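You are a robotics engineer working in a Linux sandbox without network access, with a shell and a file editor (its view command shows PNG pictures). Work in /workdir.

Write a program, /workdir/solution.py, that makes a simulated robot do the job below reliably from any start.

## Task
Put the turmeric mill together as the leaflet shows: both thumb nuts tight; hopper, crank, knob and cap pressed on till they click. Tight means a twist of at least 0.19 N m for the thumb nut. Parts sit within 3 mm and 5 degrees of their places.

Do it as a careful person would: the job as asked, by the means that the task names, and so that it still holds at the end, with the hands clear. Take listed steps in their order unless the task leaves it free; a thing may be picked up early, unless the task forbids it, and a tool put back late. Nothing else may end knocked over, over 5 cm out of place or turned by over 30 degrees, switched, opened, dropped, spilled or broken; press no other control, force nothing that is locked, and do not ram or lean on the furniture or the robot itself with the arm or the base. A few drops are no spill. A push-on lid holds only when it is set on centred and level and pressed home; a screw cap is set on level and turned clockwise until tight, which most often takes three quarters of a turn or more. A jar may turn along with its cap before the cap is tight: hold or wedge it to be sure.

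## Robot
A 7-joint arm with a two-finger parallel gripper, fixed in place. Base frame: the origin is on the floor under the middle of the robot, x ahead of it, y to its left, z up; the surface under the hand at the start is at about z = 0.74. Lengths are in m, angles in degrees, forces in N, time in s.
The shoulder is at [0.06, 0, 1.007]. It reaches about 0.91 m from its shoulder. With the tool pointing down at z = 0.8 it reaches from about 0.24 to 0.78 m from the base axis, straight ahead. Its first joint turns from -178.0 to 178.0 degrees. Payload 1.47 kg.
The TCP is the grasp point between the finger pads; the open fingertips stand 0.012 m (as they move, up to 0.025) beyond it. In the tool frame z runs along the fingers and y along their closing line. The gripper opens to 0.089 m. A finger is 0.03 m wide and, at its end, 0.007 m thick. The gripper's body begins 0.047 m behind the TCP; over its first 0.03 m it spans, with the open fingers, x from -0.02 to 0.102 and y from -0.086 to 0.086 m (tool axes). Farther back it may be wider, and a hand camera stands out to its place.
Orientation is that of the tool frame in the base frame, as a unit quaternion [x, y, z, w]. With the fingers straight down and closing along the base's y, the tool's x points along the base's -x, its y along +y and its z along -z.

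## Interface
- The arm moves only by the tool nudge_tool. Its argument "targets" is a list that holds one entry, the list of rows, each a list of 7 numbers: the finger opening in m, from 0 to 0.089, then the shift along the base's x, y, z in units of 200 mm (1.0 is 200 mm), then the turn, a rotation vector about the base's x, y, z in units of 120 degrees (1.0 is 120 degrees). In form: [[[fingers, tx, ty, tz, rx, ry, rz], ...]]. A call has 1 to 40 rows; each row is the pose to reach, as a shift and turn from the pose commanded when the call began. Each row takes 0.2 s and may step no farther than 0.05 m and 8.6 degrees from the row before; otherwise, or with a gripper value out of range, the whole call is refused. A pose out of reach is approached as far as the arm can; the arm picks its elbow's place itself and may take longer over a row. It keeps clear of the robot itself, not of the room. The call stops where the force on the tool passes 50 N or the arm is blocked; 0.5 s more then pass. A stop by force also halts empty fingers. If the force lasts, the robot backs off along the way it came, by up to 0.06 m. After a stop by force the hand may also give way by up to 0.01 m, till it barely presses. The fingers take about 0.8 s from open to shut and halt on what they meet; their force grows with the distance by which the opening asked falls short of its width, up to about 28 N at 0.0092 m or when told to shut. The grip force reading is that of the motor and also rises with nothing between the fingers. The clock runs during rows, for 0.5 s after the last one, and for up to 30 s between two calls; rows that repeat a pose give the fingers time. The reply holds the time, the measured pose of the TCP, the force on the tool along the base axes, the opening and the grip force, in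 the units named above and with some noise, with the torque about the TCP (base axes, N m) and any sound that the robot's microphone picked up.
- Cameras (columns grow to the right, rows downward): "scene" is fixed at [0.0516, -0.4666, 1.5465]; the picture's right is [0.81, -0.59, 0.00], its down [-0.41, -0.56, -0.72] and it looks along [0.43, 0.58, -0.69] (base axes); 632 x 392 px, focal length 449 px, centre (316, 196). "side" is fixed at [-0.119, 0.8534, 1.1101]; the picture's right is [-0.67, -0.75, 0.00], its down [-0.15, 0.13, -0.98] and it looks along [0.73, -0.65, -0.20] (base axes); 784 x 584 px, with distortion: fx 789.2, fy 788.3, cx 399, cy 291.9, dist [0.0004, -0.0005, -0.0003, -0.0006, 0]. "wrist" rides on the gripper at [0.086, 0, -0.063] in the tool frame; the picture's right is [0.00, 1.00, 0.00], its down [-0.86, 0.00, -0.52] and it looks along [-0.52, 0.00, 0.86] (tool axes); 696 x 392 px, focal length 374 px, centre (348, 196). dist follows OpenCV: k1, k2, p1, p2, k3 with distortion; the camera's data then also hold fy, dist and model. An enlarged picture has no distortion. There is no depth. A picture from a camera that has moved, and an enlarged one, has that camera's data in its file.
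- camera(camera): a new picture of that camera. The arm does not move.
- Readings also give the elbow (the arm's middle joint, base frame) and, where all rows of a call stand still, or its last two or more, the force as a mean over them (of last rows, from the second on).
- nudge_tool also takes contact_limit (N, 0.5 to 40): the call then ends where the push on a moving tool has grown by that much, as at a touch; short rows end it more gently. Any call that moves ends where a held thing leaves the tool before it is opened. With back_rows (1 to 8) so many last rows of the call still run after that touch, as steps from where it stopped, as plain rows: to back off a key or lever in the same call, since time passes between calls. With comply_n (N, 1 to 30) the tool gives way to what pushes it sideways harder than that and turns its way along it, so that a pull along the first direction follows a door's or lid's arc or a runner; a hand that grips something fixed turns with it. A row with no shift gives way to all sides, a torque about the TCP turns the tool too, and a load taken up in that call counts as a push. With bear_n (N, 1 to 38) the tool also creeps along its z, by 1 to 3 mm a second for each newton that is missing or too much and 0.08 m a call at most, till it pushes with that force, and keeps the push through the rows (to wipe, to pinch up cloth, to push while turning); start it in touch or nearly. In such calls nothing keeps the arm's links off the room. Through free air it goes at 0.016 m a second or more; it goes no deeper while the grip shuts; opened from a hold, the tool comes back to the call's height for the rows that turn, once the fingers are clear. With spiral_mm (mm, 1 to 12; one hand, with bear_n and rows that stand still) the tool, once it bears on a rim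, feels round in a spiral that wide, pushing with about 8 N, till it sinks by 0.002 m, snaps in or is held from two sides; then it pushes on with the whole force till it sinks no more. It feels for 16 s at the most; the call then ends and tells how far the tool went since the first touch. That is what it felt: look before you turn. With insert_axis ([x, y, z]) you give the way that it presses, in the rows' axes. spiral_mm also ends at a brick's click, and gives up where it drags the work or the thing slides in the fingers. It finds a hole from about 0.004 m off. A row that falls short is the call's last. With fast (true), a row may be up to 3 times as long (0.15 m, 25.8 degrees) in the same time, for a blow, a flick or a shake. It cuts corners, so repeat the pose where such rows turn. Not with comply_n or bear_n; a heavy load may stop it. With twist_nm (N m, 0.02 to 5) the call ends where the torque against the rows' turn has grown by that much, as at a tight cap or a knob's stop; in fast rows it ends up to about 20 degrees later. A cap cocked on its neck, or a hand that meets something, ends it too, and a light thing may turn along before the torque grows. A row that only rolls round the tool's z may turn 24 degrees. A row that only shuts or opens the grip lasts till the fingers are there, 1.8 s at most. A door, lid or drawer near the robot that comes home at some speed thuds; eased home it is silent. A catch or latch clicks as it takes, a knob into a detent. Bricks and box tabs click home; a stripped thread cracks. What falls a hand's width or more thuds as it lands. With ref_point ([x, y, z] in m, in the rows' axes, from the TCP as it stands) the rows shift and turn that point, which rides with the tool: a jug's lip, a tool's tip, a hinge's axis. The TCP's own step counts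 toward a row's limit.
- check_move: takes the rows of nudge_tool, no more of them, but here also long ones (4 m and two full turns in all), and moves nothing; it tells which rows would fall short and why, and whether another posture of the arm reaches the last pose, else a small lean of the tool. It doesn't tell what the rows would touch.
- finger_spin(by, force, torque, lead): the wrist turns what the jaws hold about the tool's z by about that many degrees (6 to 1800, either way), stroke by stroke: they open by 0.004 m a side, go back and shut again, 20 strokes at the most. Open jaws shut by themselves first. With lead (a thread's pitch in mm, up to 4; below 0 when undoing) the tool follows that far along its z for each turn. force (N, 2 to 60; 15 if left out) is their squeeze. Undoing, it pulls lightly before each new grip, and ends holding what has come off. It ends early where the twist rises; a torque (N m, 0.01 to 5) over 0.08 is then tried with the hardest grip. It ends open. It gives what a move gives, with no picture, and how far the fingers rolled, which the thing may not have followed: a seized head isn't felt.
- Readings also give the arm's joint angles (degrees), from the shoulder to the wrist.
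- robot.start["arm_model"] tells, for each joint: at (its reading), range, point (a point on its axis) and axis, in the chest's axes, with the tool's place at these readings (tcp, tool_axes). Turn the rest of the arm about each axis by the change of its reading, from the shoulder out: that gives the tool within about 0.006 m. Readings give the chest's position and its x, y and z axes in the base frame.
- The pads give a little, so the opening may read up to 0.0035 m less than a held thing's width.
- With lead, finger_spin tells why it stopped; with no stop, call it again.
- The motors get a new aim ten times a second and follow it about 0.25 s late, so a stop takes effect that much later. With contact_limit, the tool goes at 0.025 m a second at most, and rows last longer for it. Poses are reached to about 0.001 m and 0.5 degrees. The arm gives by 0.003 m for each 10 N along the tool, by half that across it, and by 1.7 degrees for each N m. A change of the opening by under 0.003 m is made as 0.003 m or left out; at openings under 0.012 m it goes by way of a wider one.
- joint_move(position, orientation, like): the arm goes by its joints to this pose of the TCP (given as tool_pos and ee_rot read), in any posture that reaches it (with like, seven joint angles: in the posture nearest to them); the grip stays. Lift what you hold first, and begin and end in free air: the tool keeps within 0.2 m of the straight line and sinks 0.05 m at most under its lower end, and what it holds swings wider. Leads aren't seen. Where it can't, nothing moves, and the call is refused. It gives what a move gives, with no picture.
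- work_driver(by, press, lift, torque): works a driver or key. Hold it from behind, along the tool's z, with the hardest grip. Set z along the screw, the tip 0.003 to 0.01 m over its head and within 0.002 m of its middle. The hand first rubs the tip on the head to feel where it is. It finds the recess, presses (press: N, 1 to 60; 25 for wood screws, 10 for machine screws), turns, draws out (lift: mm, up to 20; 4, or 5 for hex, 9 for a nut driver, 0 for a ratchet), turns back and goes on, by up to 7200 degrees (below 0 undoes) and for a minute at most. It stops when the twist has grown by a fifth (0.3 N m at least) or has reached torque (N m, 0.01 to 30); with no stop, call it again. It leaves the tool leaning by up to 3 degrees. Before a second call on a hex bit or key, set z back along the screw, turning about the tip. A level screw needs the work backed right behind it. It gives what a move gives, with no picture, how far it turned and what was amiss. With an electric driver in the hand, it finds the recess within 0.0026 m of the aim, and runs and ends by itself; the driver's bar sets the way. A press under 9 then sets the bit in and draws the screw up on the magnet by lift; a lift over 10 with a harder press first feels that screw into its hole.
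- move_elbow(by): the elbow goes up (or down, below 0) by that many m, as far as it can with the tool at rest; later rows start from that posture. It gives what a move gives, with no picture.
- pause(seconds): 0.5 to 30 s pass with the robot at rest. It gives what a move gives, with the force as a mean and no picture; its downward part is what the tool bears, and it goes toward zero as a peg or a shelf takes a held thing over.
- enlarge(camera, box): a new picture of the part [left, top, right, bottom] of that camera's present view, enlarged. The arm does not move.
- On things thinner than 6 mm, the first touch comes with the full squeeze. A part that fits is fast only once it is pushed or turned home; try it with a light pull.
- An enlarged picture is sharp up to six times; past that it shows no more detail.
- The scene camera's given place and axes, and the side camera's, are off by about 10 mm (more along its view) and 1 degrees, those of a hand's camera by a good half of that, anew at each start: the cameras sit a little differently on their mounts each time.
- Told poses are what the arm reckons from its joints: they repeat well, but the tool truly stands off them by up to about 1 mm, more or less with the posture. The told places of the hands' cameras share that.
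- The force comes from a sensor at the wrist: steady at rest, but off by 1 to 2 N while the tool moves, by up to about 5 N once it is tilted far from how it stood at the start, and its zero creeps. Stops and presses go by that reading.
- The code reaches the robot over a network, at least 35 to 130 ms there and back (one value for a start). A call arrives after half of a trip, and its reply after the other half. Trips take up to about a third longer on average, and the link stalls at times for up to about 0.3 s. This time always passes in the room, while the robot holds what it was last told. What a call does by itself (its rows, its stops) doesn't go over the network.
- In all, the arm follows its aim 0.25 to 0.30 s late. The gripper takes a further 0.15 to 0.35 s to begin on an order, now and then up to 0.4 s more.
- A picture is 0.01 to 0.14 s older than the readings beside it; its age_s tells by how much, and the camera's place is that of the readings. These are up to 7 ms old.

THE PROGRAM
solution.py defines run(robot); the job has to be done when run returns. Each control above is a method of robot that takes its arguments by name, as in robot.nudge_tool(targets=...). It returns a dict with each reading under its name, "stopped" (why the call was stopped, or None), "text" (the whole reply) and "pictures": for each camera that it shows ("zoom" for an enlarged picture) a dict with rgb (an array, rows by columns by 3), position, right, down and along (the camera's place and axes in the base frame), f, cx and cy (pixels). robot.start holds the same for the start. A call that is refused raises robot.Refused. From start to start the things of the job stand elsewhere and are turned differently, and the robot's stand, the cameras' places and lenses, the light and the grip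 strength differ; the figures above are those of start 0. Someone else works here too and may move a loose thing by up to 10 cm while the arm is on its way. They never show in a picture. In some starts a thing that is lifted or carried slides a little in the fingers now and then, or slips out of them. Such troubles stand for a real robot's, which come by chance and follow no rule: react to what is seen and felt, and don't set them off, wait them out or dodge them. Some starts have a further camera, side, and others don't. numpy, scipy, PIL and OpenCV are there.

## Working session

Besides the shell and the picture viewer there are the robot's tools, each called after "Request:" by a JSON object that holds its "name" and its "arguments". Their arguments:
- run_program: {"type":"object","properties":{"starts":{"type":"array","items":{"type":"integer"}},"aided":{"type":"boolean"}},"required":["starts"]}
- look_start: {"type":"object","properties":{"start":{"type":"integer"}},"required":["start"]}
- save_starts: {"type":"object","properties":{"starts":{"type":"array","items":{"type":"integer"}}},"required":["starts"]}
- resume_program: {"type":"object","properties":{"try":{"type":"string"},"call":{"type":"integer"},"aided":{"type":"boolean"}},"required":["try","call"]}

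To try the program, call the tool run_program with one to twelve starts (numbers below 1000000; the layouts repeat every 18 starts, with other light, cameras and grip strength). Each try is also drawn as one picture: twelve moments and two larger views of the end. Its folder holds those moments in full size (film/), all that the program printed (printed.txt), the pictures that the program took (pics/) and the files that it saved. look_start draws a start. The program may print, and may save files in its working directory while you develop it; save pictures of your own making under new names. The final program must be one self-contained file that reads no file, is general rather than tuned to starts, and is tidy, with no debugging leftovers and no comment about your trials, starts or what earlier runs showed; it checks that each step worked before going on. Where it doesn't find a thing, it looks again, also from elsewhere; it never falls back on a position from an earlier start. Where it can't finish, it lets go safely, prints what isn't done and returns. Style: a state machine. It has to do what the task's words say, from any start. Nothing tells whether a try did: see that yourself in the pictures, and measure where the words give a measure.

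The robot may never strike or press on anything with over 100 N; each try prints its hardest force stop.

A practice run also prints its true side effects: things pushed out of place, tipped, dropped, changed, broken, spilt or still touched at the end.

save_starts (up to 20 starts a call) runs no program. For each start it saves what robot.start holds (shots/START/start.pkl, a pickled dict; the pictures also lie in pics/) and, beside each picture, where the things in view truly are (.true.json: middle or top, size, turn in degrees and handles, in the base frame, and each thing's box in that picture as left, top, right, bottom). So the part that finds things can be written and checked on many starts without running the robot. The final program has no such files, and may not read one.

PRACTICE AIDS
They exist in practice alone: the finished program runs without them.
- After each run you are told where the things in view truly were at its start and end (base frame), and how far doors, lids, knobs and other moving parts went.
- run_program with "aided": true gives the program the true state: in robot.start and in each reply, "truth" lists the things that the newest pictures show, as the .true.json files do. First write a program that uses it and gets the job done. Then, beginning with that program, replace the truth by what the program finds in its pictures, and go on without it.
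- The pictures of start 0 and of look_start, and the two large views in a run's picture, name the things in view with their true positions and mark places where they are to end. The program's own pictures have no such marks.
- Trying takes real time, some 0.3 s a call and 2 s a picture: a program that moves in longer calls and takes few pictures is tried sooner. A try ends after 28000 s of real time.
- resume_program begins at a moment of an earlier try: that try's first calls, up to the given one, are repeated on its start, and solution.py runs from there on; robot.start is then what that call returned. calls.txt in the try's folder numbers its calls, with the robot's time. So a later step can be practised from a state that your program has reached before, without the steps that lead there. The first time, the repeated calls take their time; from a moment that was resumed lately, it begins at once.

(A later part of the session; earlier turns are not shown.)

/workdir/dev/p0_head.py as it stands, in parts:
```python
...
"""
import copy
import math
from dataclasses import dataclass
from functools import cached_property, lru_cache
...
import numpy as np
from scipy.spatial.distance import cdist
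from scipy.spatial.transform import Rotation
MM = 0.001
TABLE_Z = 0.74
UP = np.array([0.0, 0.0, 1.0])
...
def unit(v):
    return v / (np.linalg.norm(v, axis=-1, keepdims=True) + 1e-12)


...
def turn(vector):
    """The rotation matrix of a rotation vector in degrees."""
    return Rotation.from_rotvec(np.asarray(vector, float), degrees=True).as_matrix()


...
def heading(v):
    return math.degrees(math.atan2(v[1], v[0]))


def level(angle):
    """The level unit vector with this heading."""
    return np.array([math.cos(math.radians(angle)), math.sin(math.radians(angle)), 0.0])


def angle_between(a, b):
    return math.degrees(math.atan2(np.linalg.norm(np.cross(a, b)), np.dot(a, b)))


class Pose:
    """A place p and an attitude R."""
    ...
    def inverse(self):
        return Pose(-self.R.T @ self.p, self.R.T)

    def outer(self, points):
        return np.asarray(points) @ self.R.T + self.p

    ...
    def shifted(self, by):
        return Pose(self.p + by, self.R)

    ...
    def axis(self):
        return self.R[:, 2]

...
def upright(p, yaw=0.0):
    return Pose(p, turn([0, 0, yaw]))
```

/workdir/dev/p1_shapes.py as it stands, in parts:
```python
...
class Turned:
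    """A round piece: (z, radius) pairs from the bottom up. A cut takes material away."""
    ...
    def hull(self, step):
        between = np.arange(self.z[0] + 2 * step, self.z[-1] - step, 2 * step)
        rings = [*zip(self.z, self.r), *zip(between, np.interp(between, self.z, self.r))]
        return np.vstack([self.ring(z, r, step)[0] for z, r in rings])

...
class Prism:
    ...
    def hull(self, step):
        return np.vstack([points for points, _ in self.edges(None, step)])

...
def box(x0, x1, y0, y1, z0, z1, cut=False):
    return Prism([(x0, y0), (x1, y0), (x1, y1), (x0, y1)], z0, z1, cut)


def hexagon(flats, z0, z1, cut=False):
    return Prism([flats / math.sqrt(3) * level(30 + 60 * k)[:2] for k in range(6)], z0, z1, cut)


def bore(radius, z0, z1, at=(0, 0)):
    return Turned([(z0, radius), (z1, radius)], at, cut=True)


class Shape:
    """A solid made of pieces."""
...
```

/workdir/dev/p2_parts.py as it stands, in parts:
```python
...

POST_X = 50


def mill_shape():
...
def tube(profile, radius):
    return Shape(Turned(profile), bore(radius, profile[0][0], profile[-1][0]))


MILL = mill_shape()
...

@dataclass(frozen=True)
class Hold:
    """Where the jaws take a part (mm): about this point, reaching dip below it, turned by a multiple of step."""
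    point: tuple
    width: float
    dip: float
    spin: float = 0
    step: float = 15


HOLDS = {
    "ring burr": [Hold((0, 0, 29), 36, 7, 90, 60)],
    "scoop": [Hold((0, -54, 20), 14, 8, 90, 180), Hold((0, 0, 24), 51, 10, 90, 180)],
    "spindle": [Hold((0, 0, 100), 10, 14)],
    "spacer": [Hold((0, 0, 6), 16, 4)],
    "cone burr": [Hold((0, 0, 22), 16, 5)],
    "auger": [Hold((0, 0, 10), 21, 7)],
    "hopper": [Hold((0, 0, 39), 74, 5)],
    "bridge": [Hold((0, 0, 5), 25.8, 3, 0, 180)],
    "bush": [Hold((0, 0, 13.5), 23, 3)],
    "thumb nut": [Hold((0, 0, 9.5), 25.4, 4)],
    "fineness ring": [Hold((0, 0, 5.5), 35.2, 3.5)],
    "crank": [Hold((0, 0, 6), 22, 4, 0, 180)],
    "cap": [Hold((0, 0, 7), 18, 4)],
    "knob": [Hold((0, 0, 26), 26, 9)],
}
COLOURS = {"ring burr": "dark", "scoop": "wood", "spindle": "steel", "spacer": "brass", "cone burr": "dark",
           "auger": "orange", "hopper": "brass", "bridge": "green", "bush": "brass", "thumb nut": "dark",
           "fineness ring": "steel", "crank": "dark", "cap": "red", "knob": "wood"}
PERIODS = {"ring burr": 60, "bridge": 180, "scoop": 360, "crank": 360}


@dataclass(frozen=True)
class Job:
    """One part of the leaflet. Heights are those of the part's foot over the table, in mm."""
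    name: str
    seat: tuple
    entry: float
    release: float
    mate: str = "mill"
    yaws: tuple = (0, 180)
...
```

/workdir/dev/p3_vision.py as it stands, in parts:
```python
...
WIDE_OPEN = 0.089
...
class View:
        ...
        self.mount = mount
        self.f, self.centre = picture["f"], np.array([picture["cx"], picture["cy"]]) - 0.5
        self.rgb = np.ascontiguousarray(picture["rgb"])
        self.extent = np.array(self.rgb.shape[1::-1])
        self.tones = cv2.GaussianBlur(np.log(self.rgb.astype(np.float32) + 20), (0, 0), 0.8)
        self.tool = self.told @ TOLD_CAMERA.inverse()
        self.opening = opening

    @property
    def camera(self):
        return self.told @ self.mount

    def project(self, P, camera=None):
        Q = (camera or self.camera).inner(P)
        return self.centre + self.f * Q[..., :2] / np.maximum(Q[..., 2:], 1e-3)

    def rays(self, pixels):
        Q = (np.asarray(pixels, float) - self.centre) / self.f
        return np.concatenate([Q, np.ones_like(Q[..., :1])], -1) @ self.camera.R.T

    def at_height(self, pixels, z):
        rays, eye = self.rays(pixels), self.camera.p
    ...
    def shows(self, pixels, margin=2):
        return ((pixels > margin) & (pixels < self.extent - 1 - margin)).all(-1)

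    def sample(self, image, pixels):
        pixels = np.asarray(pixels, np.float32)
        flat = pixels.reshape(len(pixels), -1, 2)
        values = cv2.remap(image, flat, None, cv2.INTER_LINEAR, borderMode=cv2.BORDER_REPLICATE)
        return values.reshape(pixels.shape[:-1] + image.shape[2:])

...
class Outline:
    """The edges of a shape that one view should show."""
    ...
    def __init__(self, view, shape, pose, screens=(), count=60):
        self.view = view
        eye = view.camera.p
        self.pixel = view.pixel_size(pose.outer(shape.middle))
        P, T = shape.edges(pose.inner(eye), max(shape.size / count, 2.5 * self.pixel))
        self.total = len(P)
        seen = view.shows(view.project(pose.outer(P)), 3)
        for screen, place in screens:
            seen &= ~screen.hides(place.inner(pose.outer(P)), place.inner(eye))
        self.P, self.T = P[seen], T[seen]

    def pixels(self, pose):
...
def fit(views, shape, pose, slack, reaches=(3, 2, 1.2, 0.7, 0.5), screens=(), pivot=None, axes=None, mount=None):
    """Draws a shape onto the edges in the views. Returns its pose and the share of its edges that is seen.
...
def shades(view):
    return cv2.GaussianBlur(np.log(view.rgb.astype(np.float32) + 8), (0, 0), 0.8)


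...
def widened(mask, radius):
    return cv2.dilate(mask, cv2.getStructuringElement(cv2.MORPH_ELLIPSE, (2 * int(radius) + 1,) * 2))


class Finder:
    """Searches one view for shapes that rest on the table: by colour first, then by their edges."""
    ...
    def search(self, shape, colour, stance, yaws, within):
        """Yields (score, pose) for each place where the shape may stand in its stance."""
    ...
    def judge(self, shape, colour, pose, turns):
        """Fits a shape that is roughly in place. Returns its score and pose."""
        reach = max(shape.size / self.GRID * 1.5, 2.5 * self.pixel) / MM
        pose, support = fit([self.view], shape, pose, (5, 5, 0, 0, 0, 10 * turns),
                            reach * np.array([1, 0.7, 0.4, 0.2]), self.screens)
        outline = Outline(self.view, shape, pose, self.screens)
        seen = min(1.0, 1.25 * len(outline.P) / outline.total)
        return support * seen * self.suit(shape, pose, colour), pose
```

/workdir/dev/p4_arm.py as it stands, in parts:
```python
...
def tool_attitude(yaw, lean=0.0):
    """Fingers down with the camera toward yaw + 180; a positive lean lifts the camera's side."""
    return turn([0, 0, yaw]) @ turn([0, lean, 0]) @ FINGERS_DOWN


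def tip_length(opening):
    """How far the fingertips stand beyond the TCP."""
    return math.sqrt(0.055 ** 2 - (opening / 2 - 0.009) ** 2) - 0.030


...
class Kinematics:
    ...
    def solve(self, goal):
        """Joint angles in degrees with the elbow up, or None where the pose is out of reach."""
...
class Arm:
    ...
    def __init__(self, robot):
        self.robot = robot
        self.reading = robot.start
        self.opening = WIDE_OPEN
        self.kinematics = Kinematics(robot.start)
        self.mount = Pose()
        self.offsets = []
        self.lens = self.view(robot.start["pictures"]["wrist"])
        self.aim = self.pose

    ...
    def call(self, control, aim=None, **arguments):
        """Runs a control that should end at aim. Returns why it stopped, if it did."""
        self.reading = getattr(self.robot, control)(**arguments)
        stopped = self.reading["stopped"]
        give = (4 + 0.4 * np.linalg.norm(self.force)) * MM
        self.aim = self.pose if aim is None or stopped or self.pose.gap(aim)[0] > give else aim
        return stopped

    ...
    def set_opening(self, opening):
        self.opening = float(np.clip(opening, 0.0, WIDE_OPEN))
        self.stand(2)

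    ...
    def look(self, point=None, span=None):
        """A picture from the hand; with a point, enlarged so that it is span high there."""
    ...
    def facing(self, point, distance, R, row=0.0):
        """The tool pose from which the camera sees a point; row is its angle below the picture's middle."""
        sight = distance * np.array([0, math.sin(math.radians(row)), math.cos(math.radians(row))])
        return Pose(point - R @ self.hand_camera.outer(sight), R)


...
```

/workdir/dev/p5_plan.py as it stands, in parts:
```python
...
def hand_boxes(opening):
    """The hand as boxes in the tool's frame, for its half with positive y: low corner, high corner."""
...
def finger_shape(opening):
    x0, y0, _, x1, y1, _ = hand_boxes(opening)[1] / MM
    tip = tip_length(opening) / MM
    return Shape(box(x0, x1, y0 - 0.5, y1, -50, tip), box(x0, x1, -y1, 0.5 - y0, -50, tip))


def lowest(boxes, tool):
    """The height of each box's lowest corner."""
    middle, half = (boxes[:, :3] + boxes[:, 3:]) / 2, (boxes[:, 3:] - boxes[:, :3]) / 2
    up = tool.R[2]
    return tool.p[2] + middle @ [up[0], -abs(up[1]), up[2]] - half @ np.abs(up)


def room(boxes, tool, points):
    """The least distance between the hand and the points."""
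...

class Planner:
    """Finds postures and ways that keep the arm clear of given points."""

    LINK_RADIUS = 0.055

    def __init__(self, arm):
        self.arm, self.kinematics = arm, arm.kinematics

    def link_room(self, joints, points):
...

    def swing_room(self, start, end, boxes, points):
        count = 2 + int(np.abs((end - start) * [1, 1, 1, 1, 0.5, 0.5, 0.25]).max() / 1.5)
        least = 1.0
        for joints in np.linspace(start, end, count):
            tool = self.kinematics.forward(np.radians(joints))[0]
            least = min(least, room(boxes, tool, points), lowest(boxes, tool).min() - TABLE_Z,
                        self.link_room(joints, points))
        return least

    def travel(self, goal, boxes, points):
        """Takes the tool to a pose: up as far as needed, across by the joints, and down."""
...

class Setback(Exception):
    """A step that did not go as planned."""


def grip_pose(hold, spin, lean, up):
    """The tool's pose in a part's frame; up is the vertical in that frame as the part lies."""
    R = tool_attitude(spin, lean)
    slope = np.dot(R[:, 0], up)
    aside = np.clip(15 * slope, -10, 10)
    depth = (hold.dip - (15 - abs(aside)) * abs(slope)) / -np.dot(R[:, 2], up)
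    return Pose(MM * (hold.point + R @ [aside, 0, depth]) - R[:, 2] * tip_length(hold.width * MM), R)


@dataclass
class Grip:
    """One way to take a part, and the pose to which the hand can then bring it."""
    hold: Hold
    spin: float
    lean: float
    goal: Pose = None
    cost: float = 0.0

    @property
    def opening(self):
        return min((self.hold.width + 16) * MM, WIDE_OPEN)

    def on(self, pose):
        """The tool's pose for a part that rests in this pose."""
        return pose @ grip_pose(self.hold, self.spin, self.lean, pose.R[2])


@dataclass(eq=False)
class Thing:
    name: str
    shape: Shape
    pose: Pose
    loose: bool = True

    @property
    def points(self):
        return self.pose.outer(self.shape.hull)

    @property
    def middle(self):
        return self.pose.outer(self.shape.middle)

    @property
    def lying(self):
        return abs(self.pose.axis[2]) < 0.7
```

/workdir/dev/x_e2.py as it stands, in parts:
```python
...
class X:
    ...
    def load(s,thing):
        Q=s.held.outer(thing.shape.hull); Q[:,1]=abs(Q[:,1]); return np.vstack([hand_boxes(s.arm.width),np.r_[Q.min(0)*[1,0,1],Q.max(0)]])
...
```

```bash
cd /workdir && python3 - <<'E'
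import re
s=open('dev/p2_parts.py').read()
i=s.index('\n\n\n@dataclass(frozen=True)\nclass Hold')
s=s[:i].rstrip('\n')+'''


@dataclass(frozen=True)
class Hold:
    """Where the jaws take a part (mm): about this point, reaching dip below it, turned by a multiple of step."""
    point: tuple
    width: float
    dip: float
    spin: float = 0
    step: float = 15


@dataclass(frozen=True)
class Kind:
    """A kind of part. The first hold is the one for fitting it; period is the turn after which it looks the same.

    tilts are the angles of its axis from the vertical at which it can rest, the one that it comes in first.
    """
    name: str
    colour: str
    shape: Shape
    holds: tuple = ()
    period: float = 0
    tilts: tuple = (0, 90, 180)

    def stance(self, tilt):
        return resting(self.shape, turn([0, tilt, 0]), np.zeros(3))


def resting(shape, R, spot):
    """The pose of a shape with this attitude whose middle is over a spot of the table."""
    middle = R @ shape.middle
    return Pose(spot - [middle[0], middle[1], 0 if R[2, 2] > 0.9999 else (shape.hull @ R[2]).min()], R)


HOLDER = Kind("spindle holder", "wood", Shape(box(-34, 34, -34, 34, 0, 4), box(-21.5, 21.5, -21.5, 21.5, 4, 29.3),
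                                              bore(6, 4, 29.3)), period=90, tilts=(0,))
RING_BURR = Kind("ring burr", "dark", Shape(hexagon(36, 0, 34), bore(13.4, 0, 34)),
                 (Hold((0, 0, 29), 36, 7, 90, 60),), period=60)
SCOOP = Kind("scoop", "wood", Shape(box(-25.7, 25.7, -30.6, 30.6, 0.4, 33.6), box(-6.9, 6.9, -71.5, -30.6, 13.3, 26),
                                    box(-21.6, 21.6, -26.7, 26.7, 5, 33.6, cut=True)),
             (Hold((0, -54, 20), 14, 8, 90, 180), Hold((0, 0, 24), 51.4, 10, 90, 180)), period=360)
SPINDLE = Kind("spindle", "steel", Shape(Turned([(0, 4), (1, 5), (119.5, 5), (119.5, 3.5), (128, 3.5), (129, 2.5)])),
               (Hold((0, 0, 100), 10, 14),), tilts=(90,))
SPACER = Kind("spacer", "brass", tube([(0.3, 8), (11.7, 8)], 5.35), (Hold((0, 0, 6), 16, 4),), tilts=(0, 90))
CONE_BURR = Kind("cone burr", "dark", tube([(0, 12.2), (16, 8), (27, 8)], 5.35), (Hold((0, 0, 22), 16, 5),),
                 tilts=(0, 99, 180))
AUGER = Kind("auger", "orange", Shape(Turned([(0, 7.9), (20, 7.9)]), Turned([(3, 10.5), (16.5, 10.5)]), bore(5.8, 0, 20)),
             (Hold((0, 0, 10), 21, 7),), tilts=(0, 90))
HOPPER = Kind("hopper", "brass", Shape(Turned([(0, 28), (16.5, 28), (35, 37), (43.7, 37)]),
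                                       Turned([(0, 24.9), (16.5, 24.9), (33, 34.1), (43.7, 34.1)], cut=True)),
              (Hold((0, 0, 39), 74, 5),), tilts=(0, 76, 180))
BRIDGE = Kind("bridge", "green", Shape(box(-61.9, 61.9, -12.9, 12.9, 0.2, 9.7), bore(8.25, 0.2, 9.7),
                                       bore(3.35, 0.2, 9.7, (-POST_X, 0)), bore(3.35, 0.2, 9.7, (POST_X, 0))),
              (Hold((0, 0, 5), 25.8, 3, 0, 180),), period=180, tilts=(0,))
BUSH = Kind("bush", "brass", tube([(0, 7.8), (9, 7.8), (9, 11.5), (17.9, 11.5)], 5.35), (Hold((0, 0, 13.5), 23, 3),))
THUMB_NUT = Kind("thumb nut", "dark", tube([(0, 7.5), (5, 7.5), (5, 12.7), (13.8, 12.7)], 3.45),
                 (Hold((0, 0, 9.5), 25.4, 4),))
FINENESS_RING = Kind("fineness ring", "steel", tube([(0.3, 17.6), (10.2, 17.6), (11, 17)], 5.5),
                     (Hold((0, 0, 5.5), 35.2, 3.5),), tilts=(0, 90))
CRANK = Kind("crank", "dark", Shape(Turned([(0.2, 11), (11.7, 11)]), box(9, 73.9, -6.9, 6.9, 0.6, 7.6), bore(5.3, 0.2, 11.7),
                                    Turned([(7.6, 4), (23.2, 4), (24.2, 3)], (PIN_X, 0))),
             (Hold((0, 0, 6), 22, 4, 0, 180),), period=360, tilts=(0,))
CAP = Kind("cap", "red", Shape(Turned([(0, 9), (12, 9), (14.6, 7.7)]), bore(3.9, 0, 9)), (Hold((0, 0, 7), 18, 4),))
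KNOB = Kind("knob", "wood", Shape(Turned([(0, 9), (15.3, 9), (21, 13), (30.2, 13), (35, 10.3), (38, 5.5)]), bore(4.7, 0, 15)),
            (Hold((0, 0, 26), 26, 9),), tilts=(90, 0))


@dataclass(frozen=True, eq=False)
class Job:
    """One part of the leaflet. Heights are those of the part's foot over the table, in mm.

    The part meets its mate at entry and is let go at release. yaws are the hand's, in the mill's axes.
    press is the opening with which the fingertips press the part home, and top the height at which they do.
    """
    kind: Kind
    seat: tuple
    entry: float
    release: float
    mate: Kind = None
    yaws: tuple = (0, 180)
    leans: tuple = (0, 10, 20)
    press: float = None
    top: float = None


JOBS = [
    Job(RING_BURR, (0, 0, 62), 88, 67, yaws=(30, 150, 210, 330)),
    Job(SCOOP, (0, 0.8, 9.6), 10, 10, yaws=(270,), leans=(15, 25)),
    Job(SPINDLE, (0, 0, 56), 96, 56),
    Job(SPACER, (0, 0, 66.5), 185, 120, SPINDLE),
    Job(CONE_BURR, (0, 0, 78.5), 185, 105, SPINDLE),
    Job(AUGER, (0, 0, 105.5), 185, 119, SPINDLE),
    Job(HOPPER, (0, 0, 80), 185, 88, press=64, top=124),
    Job(BRIDGE, (0, 0, 134), 185, 134),
    Job(BUSH, (0, 0, 135), 185, 135, SPINDLE),
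    Job(THUMB_NUT, (-POST_X, 0, 144), 158, 149, leans=(0,)),
    Job(THUMB_NUT, (POST_X, 0, 144), 158, 149, leans=(0,)),
    Job(FINENESS_RING, (0, 0, 153), 185, 153, SPINDLE),
    Job(CRANK, (0, 0, 164), 185, 165, SPINDLE, yaws=(180, 0), press=12, top=176),
    Job(CAP, (0, 0, 176), 185, 177, SPINDLE, press=0, top=191),
    Job(KNOB, (PIN_X, 0, 172), 188, 173, CRANK, yaws=(0, 180, 270), press=0, top=210),
]
'''
s=s.replace('POST_X = 50\n','POST_X = 50\nPIN_X = 66\n')
s=re.sub(r'HOLDER = Shape\(.*\n','',s,1)
s=re.sub(r'SHAPES = \{.*?\n\}\n','',s,1,flags=re.S)
open('dev/p2_parts.py','w').write(s)
E
sed -n 1,40p dev/p2_parts.py | cut -c1-150 | tail -22
```

```text
    return Shape(*pieces)


def tube(profile, radius):
    return Shape(Turned(profile), bore(radius, profile[0][0], profile[-1][0]))


MILL = mill_shape()
LEAFLET_PLAN = Shape(box(98, 179.5, -0.01, 0, 24.5, 79.4))
LEAFLET = Shape(box(-211, 211, 0, 2, 0, 297), box(-202, 202, -0.01, 0, 7.5, 93), *LEAFLET_PLAN.pieces)
LEAFLET_STANCE = Pose([0, 0, 2 * MM], turn([-30, 0, 0]))


@dataclass(frozen=True)
class Hold:
    """Where the jaws take a part (mm): about this point, reaching dip below it, turned by a multiple of step."""
    point: tuple
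    width: float
    dip: float
    spin: float = 0
    step: float = 15
<stdin>:110: DeprecationWarning: 'count' is passed as positional argument
<stdin>:111: DeprecationWarning: 'count' is passed as positional argument
```

```bash
cd /workdir && cut -c1-170 runs/016_start0/log.txt | head -20; python3 - <<'E'
import pickle,numpy as np
for s in (0,1,2,3,4,6,7,9,12,15):
    a=pickle.load(open(f'/workdir/dev/fix{s}.pkl','rb')); print(s,a[0][:2].round(3),a[2][:2].round(3),end=' | ')
print(); print({s:(p*1000).round(1).tolist() for s,(p,R) in pickle.load(open('/workdir/dev/mounts.pkl','rb')).items()})
E
```

```text
above 6.2 aim [0. 0. 5.] pose [-0.15  0.    5.48] [ 0.09  0.13 -0.1 ] F [0.  0.1 0.2] [-0.02 -0.01  0.  ] None
[  8.1  19.8  -0.6  97.7   0.4  62.6 -82.6]
k0 d3 8.2 aim [ 0.  0. -3.] pose [-0.45 -0.2   0.08] [ 0.09 -0.03 -0.02] F [-2.1 -0.2  4.9] [-0.02  0.03  0.  ] None
k0 d6 9.7 aim [ 0.  0. -6.] pose [-0.45 -0.2   0.08] [ 0.09 -0.03 -0.02] F [-4.7 -0.5  9.6] [-0.03  0.07  0.02] None
k0 d9 11.1 aim [ 0.  0. -9.] pose [-0.55 -0.2   0.08] [ 0.17 -0.11 -0.02] F [-7.1 -0.7 13.9] [-0.06  0.14  0.01] None
k0 d12 12.6 aim [  0.   0. -12.] pose [-0.55 -0.2   0.08] [ 0.09 -0.19  0.06] F [-9.8 -1.  18.4] [-0.07  0.18  0.  ] None
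off 14.6 aim [0. 0. 5.] pose [0.15 0.   4.68] [ 0.09  0.13 -0.1 ] F [ 0.  -0.1 -0.1] [ 0.01 -0.01  0.  ] None
k0.4 d3 16.6 aim [-1.19 -0.16 -3.  ] pose [-0.75  0.1  -0.02] [ 0.09 -0.03 -0.1 ] F [-2.   0.3  5.1] [-0.09 -0.02  0.  ] None
k0.4 d6 18.1 aim [-2.38 -0.32 -6.  ] pose [-0.85  0.1  -0.02] [ 0.25 -0.36 -0.1 ] F [-1.7  0.2  8.2] [-0.05 -0.05  0.  ] None
k0.4 d9 19.5 aim [-3.57 -0.47 -9.  ] pose [-1.05  0.1  -0.02] [ 0.17 -0.6   0.06] F [-0.9  0.3 11.6] [-0.05 -0.09 -0.01] None
k0.4 d12 21.0 aim [ -4.76  -0.63 -12.  ] pose [-1.15  0.1  -0.02] [ 0.17 -0.92  0.06] F [ 0.8  0.5 14.7] [-0.03 -0.12  0.  ] None
off 23.0 aim [0. 0. 5.] pose [-0.05 -0.5   5.18] [ 0.17  0.05 -0.1 ] F [-0.3  0.3  0. ] [-0.05 -0.05  0.  ] None
k0.8 d3 25.1 aim [-2.38 -0.32 -3.  ] pose [-1.65 -0.1   0.08] [ 0.17 -0.11  0.06] F [-0.9  0.9  4.6] [ 0.01 -0.02  0.  ] None
k0.8 d6 26.5 aim [-4.76 -0.63 -6.  ] pose [-1.85 -0.1   0.08] [ 0.17 -0.6   0.06] F [1.8 0.9 7.2] [-0.05 -0.09  0.  ] None
k0.8 d9 28.0 aim [-7.14 -0.95 -9.  ] pose [-2.75 -0.1   0.08] [ 0.25 -1.    0.06] F [4.9 1.8 9.8] [ 0.   -0.19  0.01] None
k0.8 d12 29.5 aim [ -9.52  -1.26 -12.  ] pose [-3.35 -0.5  -0.32] [ 0.33 -1.41  0.06] F [ 6.2  1.3 12.9] [-0.01 -0.21  0.01] None
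off 31.5 aim [0. 0. 5.] pose [-0.05 -0.2   4.68] [ 0.09  0.13 -0.02] F [-0.2  0.3 -0.1] [-0.05 -0.03  0.  ] None
bear 35.8 aim [-0.55 -0.3  -0.12] pose [-0.55 -0.3  -0.12] [ 0.17 -0.27  0.06] F [-16.   -1.6  29.9] [-0.11  0.31  0.  ] None
off 37.2 aim [ 0.65  0.1  40.88] pose [ 0.65  0.1  40.88] [-0.32  0.21  0.06] F [-0.3  0.3  0.1] [-0.04 -0.04  0.  ] None
above 44.1 aim [0. 0. 5.] pose [-0.15  0.    4.88] [ 0.25 -0.03  0.23] F [-0.2  0.2  0.1] [-0.03 -0.03 -0.01] None
0 [0.618 0.126] [0.816 0.365] | 1 [0.619 0.125] [0.797 0.329] | 2 [0.618 0.075] [0.81  0.313] | 3 [ 0.618 -0.025] [0.785 0.246] | 4 [0.618 0.075] [0.817 0.297] | 6 [0.668 0.025] [0.775 0.291] | 7 [0.618 0.075] [0.748 0.387] | 9 [0.617 0.074] [0.794 0.31 ] | 12 [0.618 0.125] [0.752 0.341] | 15 [0.668 0.175] [0.844 0.393] | 
{0: [0.2, -2.2, 9.8], 1: [0.6, 5.6, 3.9], 2: [1.0, 2.9, -3.5], 3: [-2.4, 2.0, 2.1], 4: [1.1, -9.2, -2.3], 6: [-8.4, 7.5, 8.6], 7: [0.1, -2.6, -4.7], 9: [7.7, 5.3, -1.2], 12: [-6.5, 0.6, -4.6], 15: [2.5, -2.2, -2.5]}
```

```bash
cd /workdir && python3 - <<'E'
import re
s=open('dev/p2_parts.py').read()
a=s.index('MILL = mill_shape()'); b=s.index('@dataclass(frozen=True)\nclass Hold')
s=s[:a]+s[b:]
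s=s.replace('''def tube(profile''','''def leaflet_shape():
    shape = Shape(box(-211, 211, 0, 2, 0, 297), box(-202, 202, -0.01, 0, 7.5, 93), *LEAFLET_PLAN.pieces)
    shape.hull = MM * np.array([(x, 0, z) for x in np.linspace(-211, 211, 43) for z in np.linspace(0, 297, 31)])
    return shape


def tube(profile''',1)
s=s.replace('''HOLDER = Kind(''','''MILL = Kind("mill", "green", mill_shape())
LEAFLET_PLAN = Shape(box(98, 179.5, -0.01, 0, 24.5, 79.4))
LEAFLET_STANCE = Pose([0, 0, 2 * MM], turn([-30, 0, 0]))
LEAFLET = Kind("leaflet", "green", leaflet_shape())
HOLDER = Kind(''',1)
s=s.replace('Job(SPINDLE, (0, 0, 56), 96, 56)','Job(SPINDLE, (0, 0, 56), 96, 56, leans=(0, 10, 20, 30, 40))')
s+='''

@dataclass(eq=False)
class Thing:
    """Something on the table or on the mill, and how surely it was seen."""
    kind: Kind
    pose: Pose
    score: float = 1.0
    loose: bool = True

    @property
    def shape(self):
        return self.kind.shape

    @property
    def points(self):
        return self.pose.outer(self.shape.hull)

    @property
    def middle(self):
        return self.pose.outer(self.shape.middle)

    @property
    def tilt(self):
        return angle_between(self.pose.axis, UP)

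    def at(self, pose):
        return Thing(self.kind, pose, self.score)
'''
open('dev/p2_parts.py','w').write(s)

s=open('dev/p4_arm.py').read()
s=s.replace('give = (4 + 0.4 * np.linalg.norm(self.force)) * MM','give = (4 + 0.9 * np.linalg.norm(self.force)) * MM')
s=s.replace('''        stopped = self.reading["stopped"]
        give''','''        self.sounds += self.reading.get("heard") or ""
        stopped = self.reading["stopped"]
        give''')
s=s.replace('''        self.offsets = []
''','''        self.offsets = []
        self.sounds = ""
''')
open('dev/p4_arm.py','w').write(s)

s=open('dev/p5_plan.py').read()
a=s.index('class Planner:')
s=s[:a]+'''class Setback(Exception):
    """A step that did not go as planned."""


def grip_pose(point, width, dip, R):
    """The tool's pose with the point between the pads and the fingertips' lowest corner dip below it."""
    slope = R[2, 0]
    aside = np.clip(15 * slope, -10, 10) * MM
    depth = (dip - (15 * MM - abs(aside)) * abs(slope)) / -R[2, 2]
    return Pose(point + R @ [aside, 0, depth - tip_length(width)], R)


def closings(part, holds):
    """The holds on a part as it rests, each with the hand's yaws at which the jaws close level on it."""
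    if abs(part.pose.axis[2]) > 0.9:
        return [(hold, part.pose.yaw + np.arange(hold.spin, hold.spin + 360, hold.step)) for hold in holds]
    along = heading(part.pose.axis)
    ends = Hold(tuple(part.shape.middle / MM), np.ptp(part.points @ level(along)) / MM, 6)
    return [(holds[0], (along, along + 180))] + [(ends, (along - 90, along + 90))] * (ends.width < 70)


@dataclass
class Grip:
    """One way to take a part. tool and point are in the part's frame; spin is the hand's yaw less the part's."""
    tool: Pose
    point: np.ndarray
    width: float
    opening: float
    spin: float
    lean: float
    cost: float


class Planner:
    """Finds postures, grips and ways that keep the arm clear of given points."""

    LINK_RADIUS = 0.055

    def __init__(self, arm):
        self.arm, self.kinematics = arm, arm.kinematics

    def link_room(self, joints, points):
        links = self.kinematics.links(joints)
        gap = cdist(links, points[::3]).min(initial=1.0)
        return min(gap, links[:, 2].min() - TABLE_Z) - self.LINK_RADIUS

    def posture(self, tool, boxes, points, margin):
        """Joint angles for a pose in which all stays clear, or None."""
        if lowest(boxes[2:], tool).min() < TABLE_Z + 6 * MM or room(boxes, tool, points) < margin:
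            return None
        joints = self.kinematics.solve(tool)
        return joints if joints is not None and self.link_room(joints, points) > 0.01 else None

    def raised(self, tool, height):
        """The pose that much higher, drawn in toward the shoulder as far as reach asks, and its joints."""
        inward = unit((self.kinematics.shoulder - tool.p) * [1, 1, 0])
        for drawn in (0, 0.02, 0.04, 0.07, 0.1):
            pose = tool.shifted(height * UP + drawn * inward)
            joints = self.kinematics.solve(pose)
            if joints is not None:
                return pose, joints
        return None, None

    def strain(self, tool, opening, points, rise):
        """How awkward it is to come down to a pose from rise above it; None where the arm cannot."""
        boxes = hand_boxes(opening)
        joints = self.posture(tool, boxes, points, 2 * MM)
        if joints is None or self.kinematics.solve(tool.shifted(rise * UP)) is None:
            return None
        gap = min(room(boxes, tool.shifted(height * UP), points) for height in np.arange(0, rise, 0.015))
        if gap < 2 * MM:
            return None
        return abs(joints[6]) / 150 + max(joints[3] - 140, 0) / 20 + 12 * MM / min(gap, 0.03)

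    def grips(self, part, holds, leans, points):
        """The ways in which the hand can take a part, the easiest first."""
        found = []
        for hold, yaws in closings(part, holds):
            point, width = np.array(hold.point) * MM, hold.width * MM
            dip = min(hold.dip * MM, part.pose.outer(point)[2] - part.points[:, 2].min() - 1.5 * MM)
            for yaw, lean in itertools.product(yaws, leans):
                tool = grip_pose(part.pose.outer(point), width, dip, tool_attitude(yaw, lean))
                if room(hand_boxes(width)[3:], tool, part.points) < 3 * MM:
                    continue
                for spare, cost in ((16 * MM, 0), (8 * MM, 1)):
                    opening = min(width + spare, WIDE_OPEN)
                    strain = self.strain(tool, opening, points, hover_height(part, tool))
                    if strain is not None:
                        found.append(Grip(part.pose.inverse() @ tool, point, width, opening, yaw - part.pose.yaw, lean,
                                          cost + strain + abs(lean) / 10))
                        if strain < 2.5:
                            break
        return sorted(found, key=lambda grip: grip.cost)

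'''+s[s.index('    def swing_room'):s.index('class Setback')].rstrip('\n')+'''


def hover_height(part, tool):
    """How far above its grip the hand stops to look at a part."""
    return part.points[:, 2].max() + 0.03 - lowest(hand_boxes(0.04), tool).min()
'''
open('dev/p5_plan.py','w').write(s)
s=open('dev/p0_head.py').read()
s=s.replace('import copy\n','import copy\nimport itertools\n').replace('from scipy.spatial.distance','from scipy.optimize import least_squares\nfrom scipy.spatial.distance')
open('dev/p0_head.py','w').write(s)
E
cat > dev/p6_bench.py <<'E'


# ---------------------------------------------------------------- what is where

# Points of the table that the hand looks at, each with the hand's yaw and lean.
OVERVIEWS = [(0.5, 0.38, -160, 20), (0.76, 0.36, -160, 40), (0.78, 0.03, -180, 40),
             (0.76, -0.28, -200, 40), (0.5, -0.26, -200, 20), (0.5, 0.06, -180, 20)]
OTHER_OVERVIEWS = [(0.42, -0.38, -110, 15), (0.7, -0.42, -110, 25), (0.72, -0.05, -110, 20), (0.44, -0.05, -90, 15),
                   (0.44, 0.18, -270, 15), (0.74, 0.18, -250, 20), (0.66, 0.48, -240, 25), (0.4, 0.48, -240, 15)]


def on_bench(point):
    return 0.2 < point[0] < 1.0 and abs(point[1]) < 0.68


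def overlap(a, b):
    """Whether two things would fill the same part of the table."""
    if np.linalg.norm((a.middle - b.middle)[:2]) > a.shape.size + b.shape.size:
        return False
    plans = [cv2.convexHull(np.float32(thing.points[:, :2] / MM)) for thing in (a, b)]
    return cv2.intersectConvexConvex(*plans)[0] > 0.25 * min(cv2.contourArea(plan) for plan in plans)


class Bench:
    """Keeps track of the mill and of the things around it."""

    LEAST_SCORE = 0.25

    def __init__(self, arm, planner):
        self.arm, self.planner = arm, planner
        self.things = []
        self.mill = None
        self.table_z = TABLE_Z
        self.table_shade = None
        self.clutter = np.empty((0, 3))
        self.wanted = {job.kind for job in JOBS}
        self.fallen = set()

    def points(self, *but):
        """Points on everything that the arm has to keep clear of."""
        return np.vstack([self.clutter] + [thing.points for thing in self.things if thing not in but])

    def screens(self, view, *but):
        """What may hide a thing in a view."""
        near = [thing for thing in self.things
                if thing not in but and view.shows(view.project(thing.points[::10])).any()]
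        return [(finger_shape(view.opening), view.tool)] + [(thing.shape, thing.pose) for thing in near]

    def loose(self, kind):
        """The loose things of a kind, the surest first."""
        return sorted((thing for thing in self.things if thing.kind is kind and thing.loose), key=lambda t: -t.score)

    def fitted(self, kind):
        return next(thing for thing in self.things if thing.kind is kind and not thing.loose)

    def finder(self, view):
        screens = [(thing.shape, thing.pose) for thing in self.things if not thing.loose]
        return Finder(view, self.table_shade, self.table_z, screens)

    def stand_off(self, point, distance, attitudes, row=-6.0):
        """Takes the empty hand to the first of the attitudes from which it sees a point. Tells if there was one."""
        boxes, points = hand_boxes(self.arm.opening), self.points()
        for yaw, lean in attitudes:
            tool = self.arm.facing(point, distance, tool_attitude(yaw, lean), row)
            if self.planner.posture(tool, boxes, points, 0.02) is not None:
                self.planner.travel(tool, boxes, points)
                return True
        return False

    def overview(self, stations):
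        """Pictures of the table from high up."""
        self.arm.set_opening(WIDE_OPEN)
        return [self.arm.look() for x, y, yaw, lean in stations
                if self.stand_off(np.array([x, y, self.table_z]), 0.43, [(yaw, lean), (yaw, lean + 10)], row=0)]

    def survey(self):
        """Finds the mill, the leaflet and the parts, and measures how the hand camera sits."""
        views, found = [], []
        for stations in (OVERVIEWS, OTHER_OVERVIEWS):
            views += self.overview(stations)
            self.table_shade = np.median(np.vstack([shades(view)[60:260:4, 150:550:4].reshape(-1, 3) for view in views]), 0)
            found = [claim for view in views for claim in
                     self.finder(view).search(MILL.shape, MILL.colour, Pose(), range(-146, -33, 8), on_bench)]
            if any(score > self.LEAST_SCORE for score, _ in found):
                break
        else:
            raise Setback("the mill is not to be seen")
        self.mill = Thing(MILL, max(found, key=lambda claim: claim[0])[1], loose=False)
        self.things = [self.mill]
        self.find_leaflet(views)
        self.calibrate()
        self.find_leaflet(views)
        self.take_stock(views)
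        self.find_clutter(views)

    def find_leaflet(self, views):
        """The leaflet is known by its picture of the mill from above."""
        self.things = [thing for thing in self.things if thing.kind is not LEAFLET]
        found = [(0.0, None)]
        for finder in map(self.finder, views):
            for score, pose in finder.search(LEAFLET_PLAN, LEAFLET.colour, LEAFLET_STANCE, range(-138, -41, 8), on_bench):
                if score > 0.1:
                    found.append(fit([finder.view], LEAFLET.shape, pose, (20, 20, 0, 0, 0, 10), (12, 8, 5, 3, 2),
                                     finder.screens)[::-1])
        support, pose = max(found, key=lambda claim: claim[0])
        if support > 0.4:
            self.things.append(Thing(LEAFLET, pose, support, loose=False))

    def calibrate(self):
        """Looks at the mill from all round, and finds the camera's mount with which these views agree."""
        arm, mill, views, sightings = self.arm, self.mill, [], []
        for yaw, lean in ((-90, 0), (-130, 35), (-180, 5), (-230, 35), (-270, 0), (-180, 45)):
            if self.stand_off(mill.pose.outer([0, 0, 0.06]), 0.3, [(yaw, lean), (yaw, lean + 10)]):
                views.append(arm.look())
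                finder = Finder(views[-1], self.table_shade, self.table_z)
                found = finder.search(MILL.shape, MILL.colour, Pose(), mill.pose.yaw + np.arange(-3, 4, 3),
                                      lambda point: np.linalg.norm((point - mill.middle)[:2]) < 0.07)
                pose = max(found, key=lambda claim: claim[0], default=(0, mill.pose))[1]
                pose, support = fit(views[-1:], MILL.shape, pose, (10, 10, 10, 1, 1, 2), (6, 5, 4, 3, 2, 1.5, 1, 0.7),
                                    finder.screens)
                if support > 0.45:
                    sightings.append((views[-1].told, views[-1].camera.inverse() @ pose))
        if len(sightings) < 3:
            raise Setback("the mill is not plain enough in the pictures")

        def placed(x):
            return Pose(x[:3] * MM, turn(x[3:6])), upright(mill.pose.p + x[6:9] * MM, mill.pose.yaw + x[9])

        def misses(x):
            mount, pose = placed(x)
            marks = MILL.shape.hull[::400]
            gaps = [(told @ mount @ seen).outer(marks) - pose.outer(marks) for told, seen in sightings]
            return np.r_[np.ravel(gaps) / MM, x[:3] / 10, x[3:6], x[8] / 2]

        mount, pose = placed(least_squares(misses, np.zeros(10), loss="soft_l1").x)
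        arm.mount.p, arm.mount.R = mount.p, mount.R
        mill.pose, mill.score = fit(views, MILL.shape, pose, (2, 2, 1, 0, 0, 1), (2, 1.2, 0.7, 0.5), mount=arm.mount)
        self.table_z = mill.pose.p[2]
        if mill.score < 0.4:
            raise Setback("the views of the mill do not agree")

    def claims(self, finder):
        """Yields every thing that a view might show."""
        for kind in self.wanted | {HOLDER}:
            tilts = kind.tilts if kind in self.fallen else () if kind is SPINDLE else kind.tilts[:1]
            for tilt in tilts:
                yaws = range(0, (kind.period if tilt % 180 == 0 else 360) or 1, 10)
                for score, pose in finder.search(kind.shape, kind.colour, kind.stance(tilt), yaws, on_bench):
                    yield Thing(kind, pose, score)

    def take_stock(self, views):
        """Brings the loose things up to date. Where two claims meet, the surer one holds."""
        finders = [self.finder(view) for view in views]
        known = [thing for thing in self.things if thing.loose and not self.in_holder(thing)]
        for thing in known:
            verdicts = [finder.judge(thing.shape, thing.kind.colour, thing.pose, thing.turns) for finder in finders
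                        if Outline(finder.view, thing.shape, thing.pose, self.screens(finder.view, thing)).share > 0.75]
            if verdicts:
                thing.score, thing.pose = max(verdicts, key=lambda verdict: verdict[0])
        claims = known + [claim for finder in finders for claim in self.claims(finder)]
        spindles = [thing for thing in self.things if self.in_holder(thing)]
        self.things = [thing for thing in self.things if not thing.loose]
        for claim in sorted(claims, key=lambda thing: -thing.score - 0.1 * (thing in known)):
            others = [thing for thing in self.things if thing.kind is not LEAFLET and (thing.loose or thing is self.mill)]
            if claim.score > self.LEAST_SCORE and not any(overlap(claim, other) for other in others):
                self.things.append(claim)
        if SPINDLE in self.wanted:
            for holder in self.loose(HOLDER):
                self.look_into(holder, views, spindles)

    def look_into(self, holder, views, known):
        """Notes the spindle if it stands in the holder."""
        pose = upright(holder.pose.p + 4 * MM * UP)
        spindle = next((thing for thing in known if thing.pose.gap(pose)[0] < 4 * MM), Thing(SPINDLE, pose, 0.3))
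        scores = [fit([view], SPINDLE.shape, pose, (2, 2, 0, 1, 1, 0), screens=self.screens(view))[1] for view in views
                  if Outline(view, SPINDLE.shape, pose, self.screens(view)).share > 0.5]
        spindle.score = max(scores, default=spindle.score)
        if spindle.score > 0.2:
            self.things.append(spindle)

    @staticmethod
    def in_holder(thing):
        return thing.kind is SPINDLE and thing.loose and thing.tilt < 20

    def find_clutter(self, views):
        """Marks the room that is taken up by things which are no part of the job."""
        steps = np.arange(0.25, 1.0, 0.012), np.arange(-0.75, 0.75, 0.012), self.table_z + np.arange(0.01, 0.13, 0.02)
        grid = np.stack(np.meshgrid(*steps, indexing="ij"), -1)
        seen, filled = np.zeros(grid.shape[:3], bool), np.ones(grid.shape[:3], bool)
        for finder in map(self.finder, views):
            odd = np.uint8((finder.strength > 0.25) | (np.abs(finder.contrast) > 0.3))
            odd = widened(cv2.morphologyEx(odd, cv2.MORPH_OPEN, np.ones((3, 3))), 6)
            pixels = finder.view.project(grid)
            shown = finder.view.shows(pixels) & (finder.view.sample(finder.free, pixels) > 0.5)
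            seen |= shown
            filled &= ~shown | (finder.view.sample(odd, pixels) > 0)
        filled[:, :, 0] &= seen[:, :, 0]
        points = grid[np.logical_and.accumulate(filled, 2)]
        self.clutter = points[cdist(points[:, :2], self.points()[::8, :2]).min(1) > 0.06]

    def look_around(self, point, kind):
        """Looks for a kind of part near a point, from one side and then from others. Tells if it is known then."""
        self.arm.set_opening(WIDE_OPEN)
        point = np.array([point[0], point[1], self.table_z])
        outward = heading(point - self.arm.kinematics.shoulder) - 180
        for side in (0, 80, -80):
            if self.stand_off(point, 0.36, [(outward + side, lean) for lean in (20, 35, 45)]):
                self.take_stock([self.arm.look()])
                if self.loose(kind):
                    return True
        return False

    def examine(self, thing):
        """Fits a thing at rest in an enlarged picture. Returns the share of its edges that is seen."""
        view = self.arm.look(thing.middle, 1.3 * thing.shape.size + 0.02)
        tip = 2 if self.in_holder(thing) else 0
        thing.pose, support = fit([view], thing.shape, thing.pose, (5, 5, 0.3, tip, tip, 5 * thing.turns),
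                                  screens=self.screens(view, thing))
        return support

    def free_spots(self, part):
        """Places within easy reach where a part can be put down, the nearest first."""
        points = self.points(part)[:, :2]
        lane = self.mill.pose.outer([[0, y, 0] for y in np.arange(-0.16, 0, 0.01)])[:, :2]
        spots = np.array([self.arm.kinematics.shoulder * [1, 1, 0] + self.table_z * UP + reach * level(angle)
                          for reach in np.arange(0.38, 0.62, 0.03) for angle in range(-45, 46, 3)])
        gaps = cdist(spots[:, :2], np.vstack([points[::2], lane])).min(1) - part.shape.size / 2
        order = np.argsort(np.linalg.norm(spots - part.middle, axis=1) - 6 * np.minimum(gaps, 0.07))
        chosen = []
        for spot in spots[order][gaps[order] > 0.025]:
            if all(np.linalg.norm(spot - other) > 0.06 for other in chosen):
                chosen.append(spot)
        return chosen[:4]
E
python3 - <<'E'
s=open('/workdir/dev/p2_parts.py').read()
s=s.replace('''    def at(self, pose):''','''    @property
    def turns(self):
        """Whether a turn about the vertical shows."""
        return bool(self.kind.period) or abs(self.pose.axis[2]) < 0.9

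    def at(self, pose):''')
open('/workdir/dev/p2_parts.py','w').write(s)
s=open('/workdir/dev/p3_vision.py').read()
s=s.replace("        self.total = len(P)\n","")
s=s.replace("        self.P, self.T = P[seen], T[seen]\n","        self.P, self.T, self.share = P[seen], T[seen], seen.mean()\n")
s=s.replace('''        outline = Outline(self.view, shape, pose, self.screens)
        seen = min(1.0, 1.25 * len(outline.P) / outline.total)
''','''        seen = min(1.0, 1.25 * Outline(self.view, shape, pose, self.screens).share)
''')
open('/workdir/dev/p3_vision.py','w').write(s)
E
```

```text
(no output)
```

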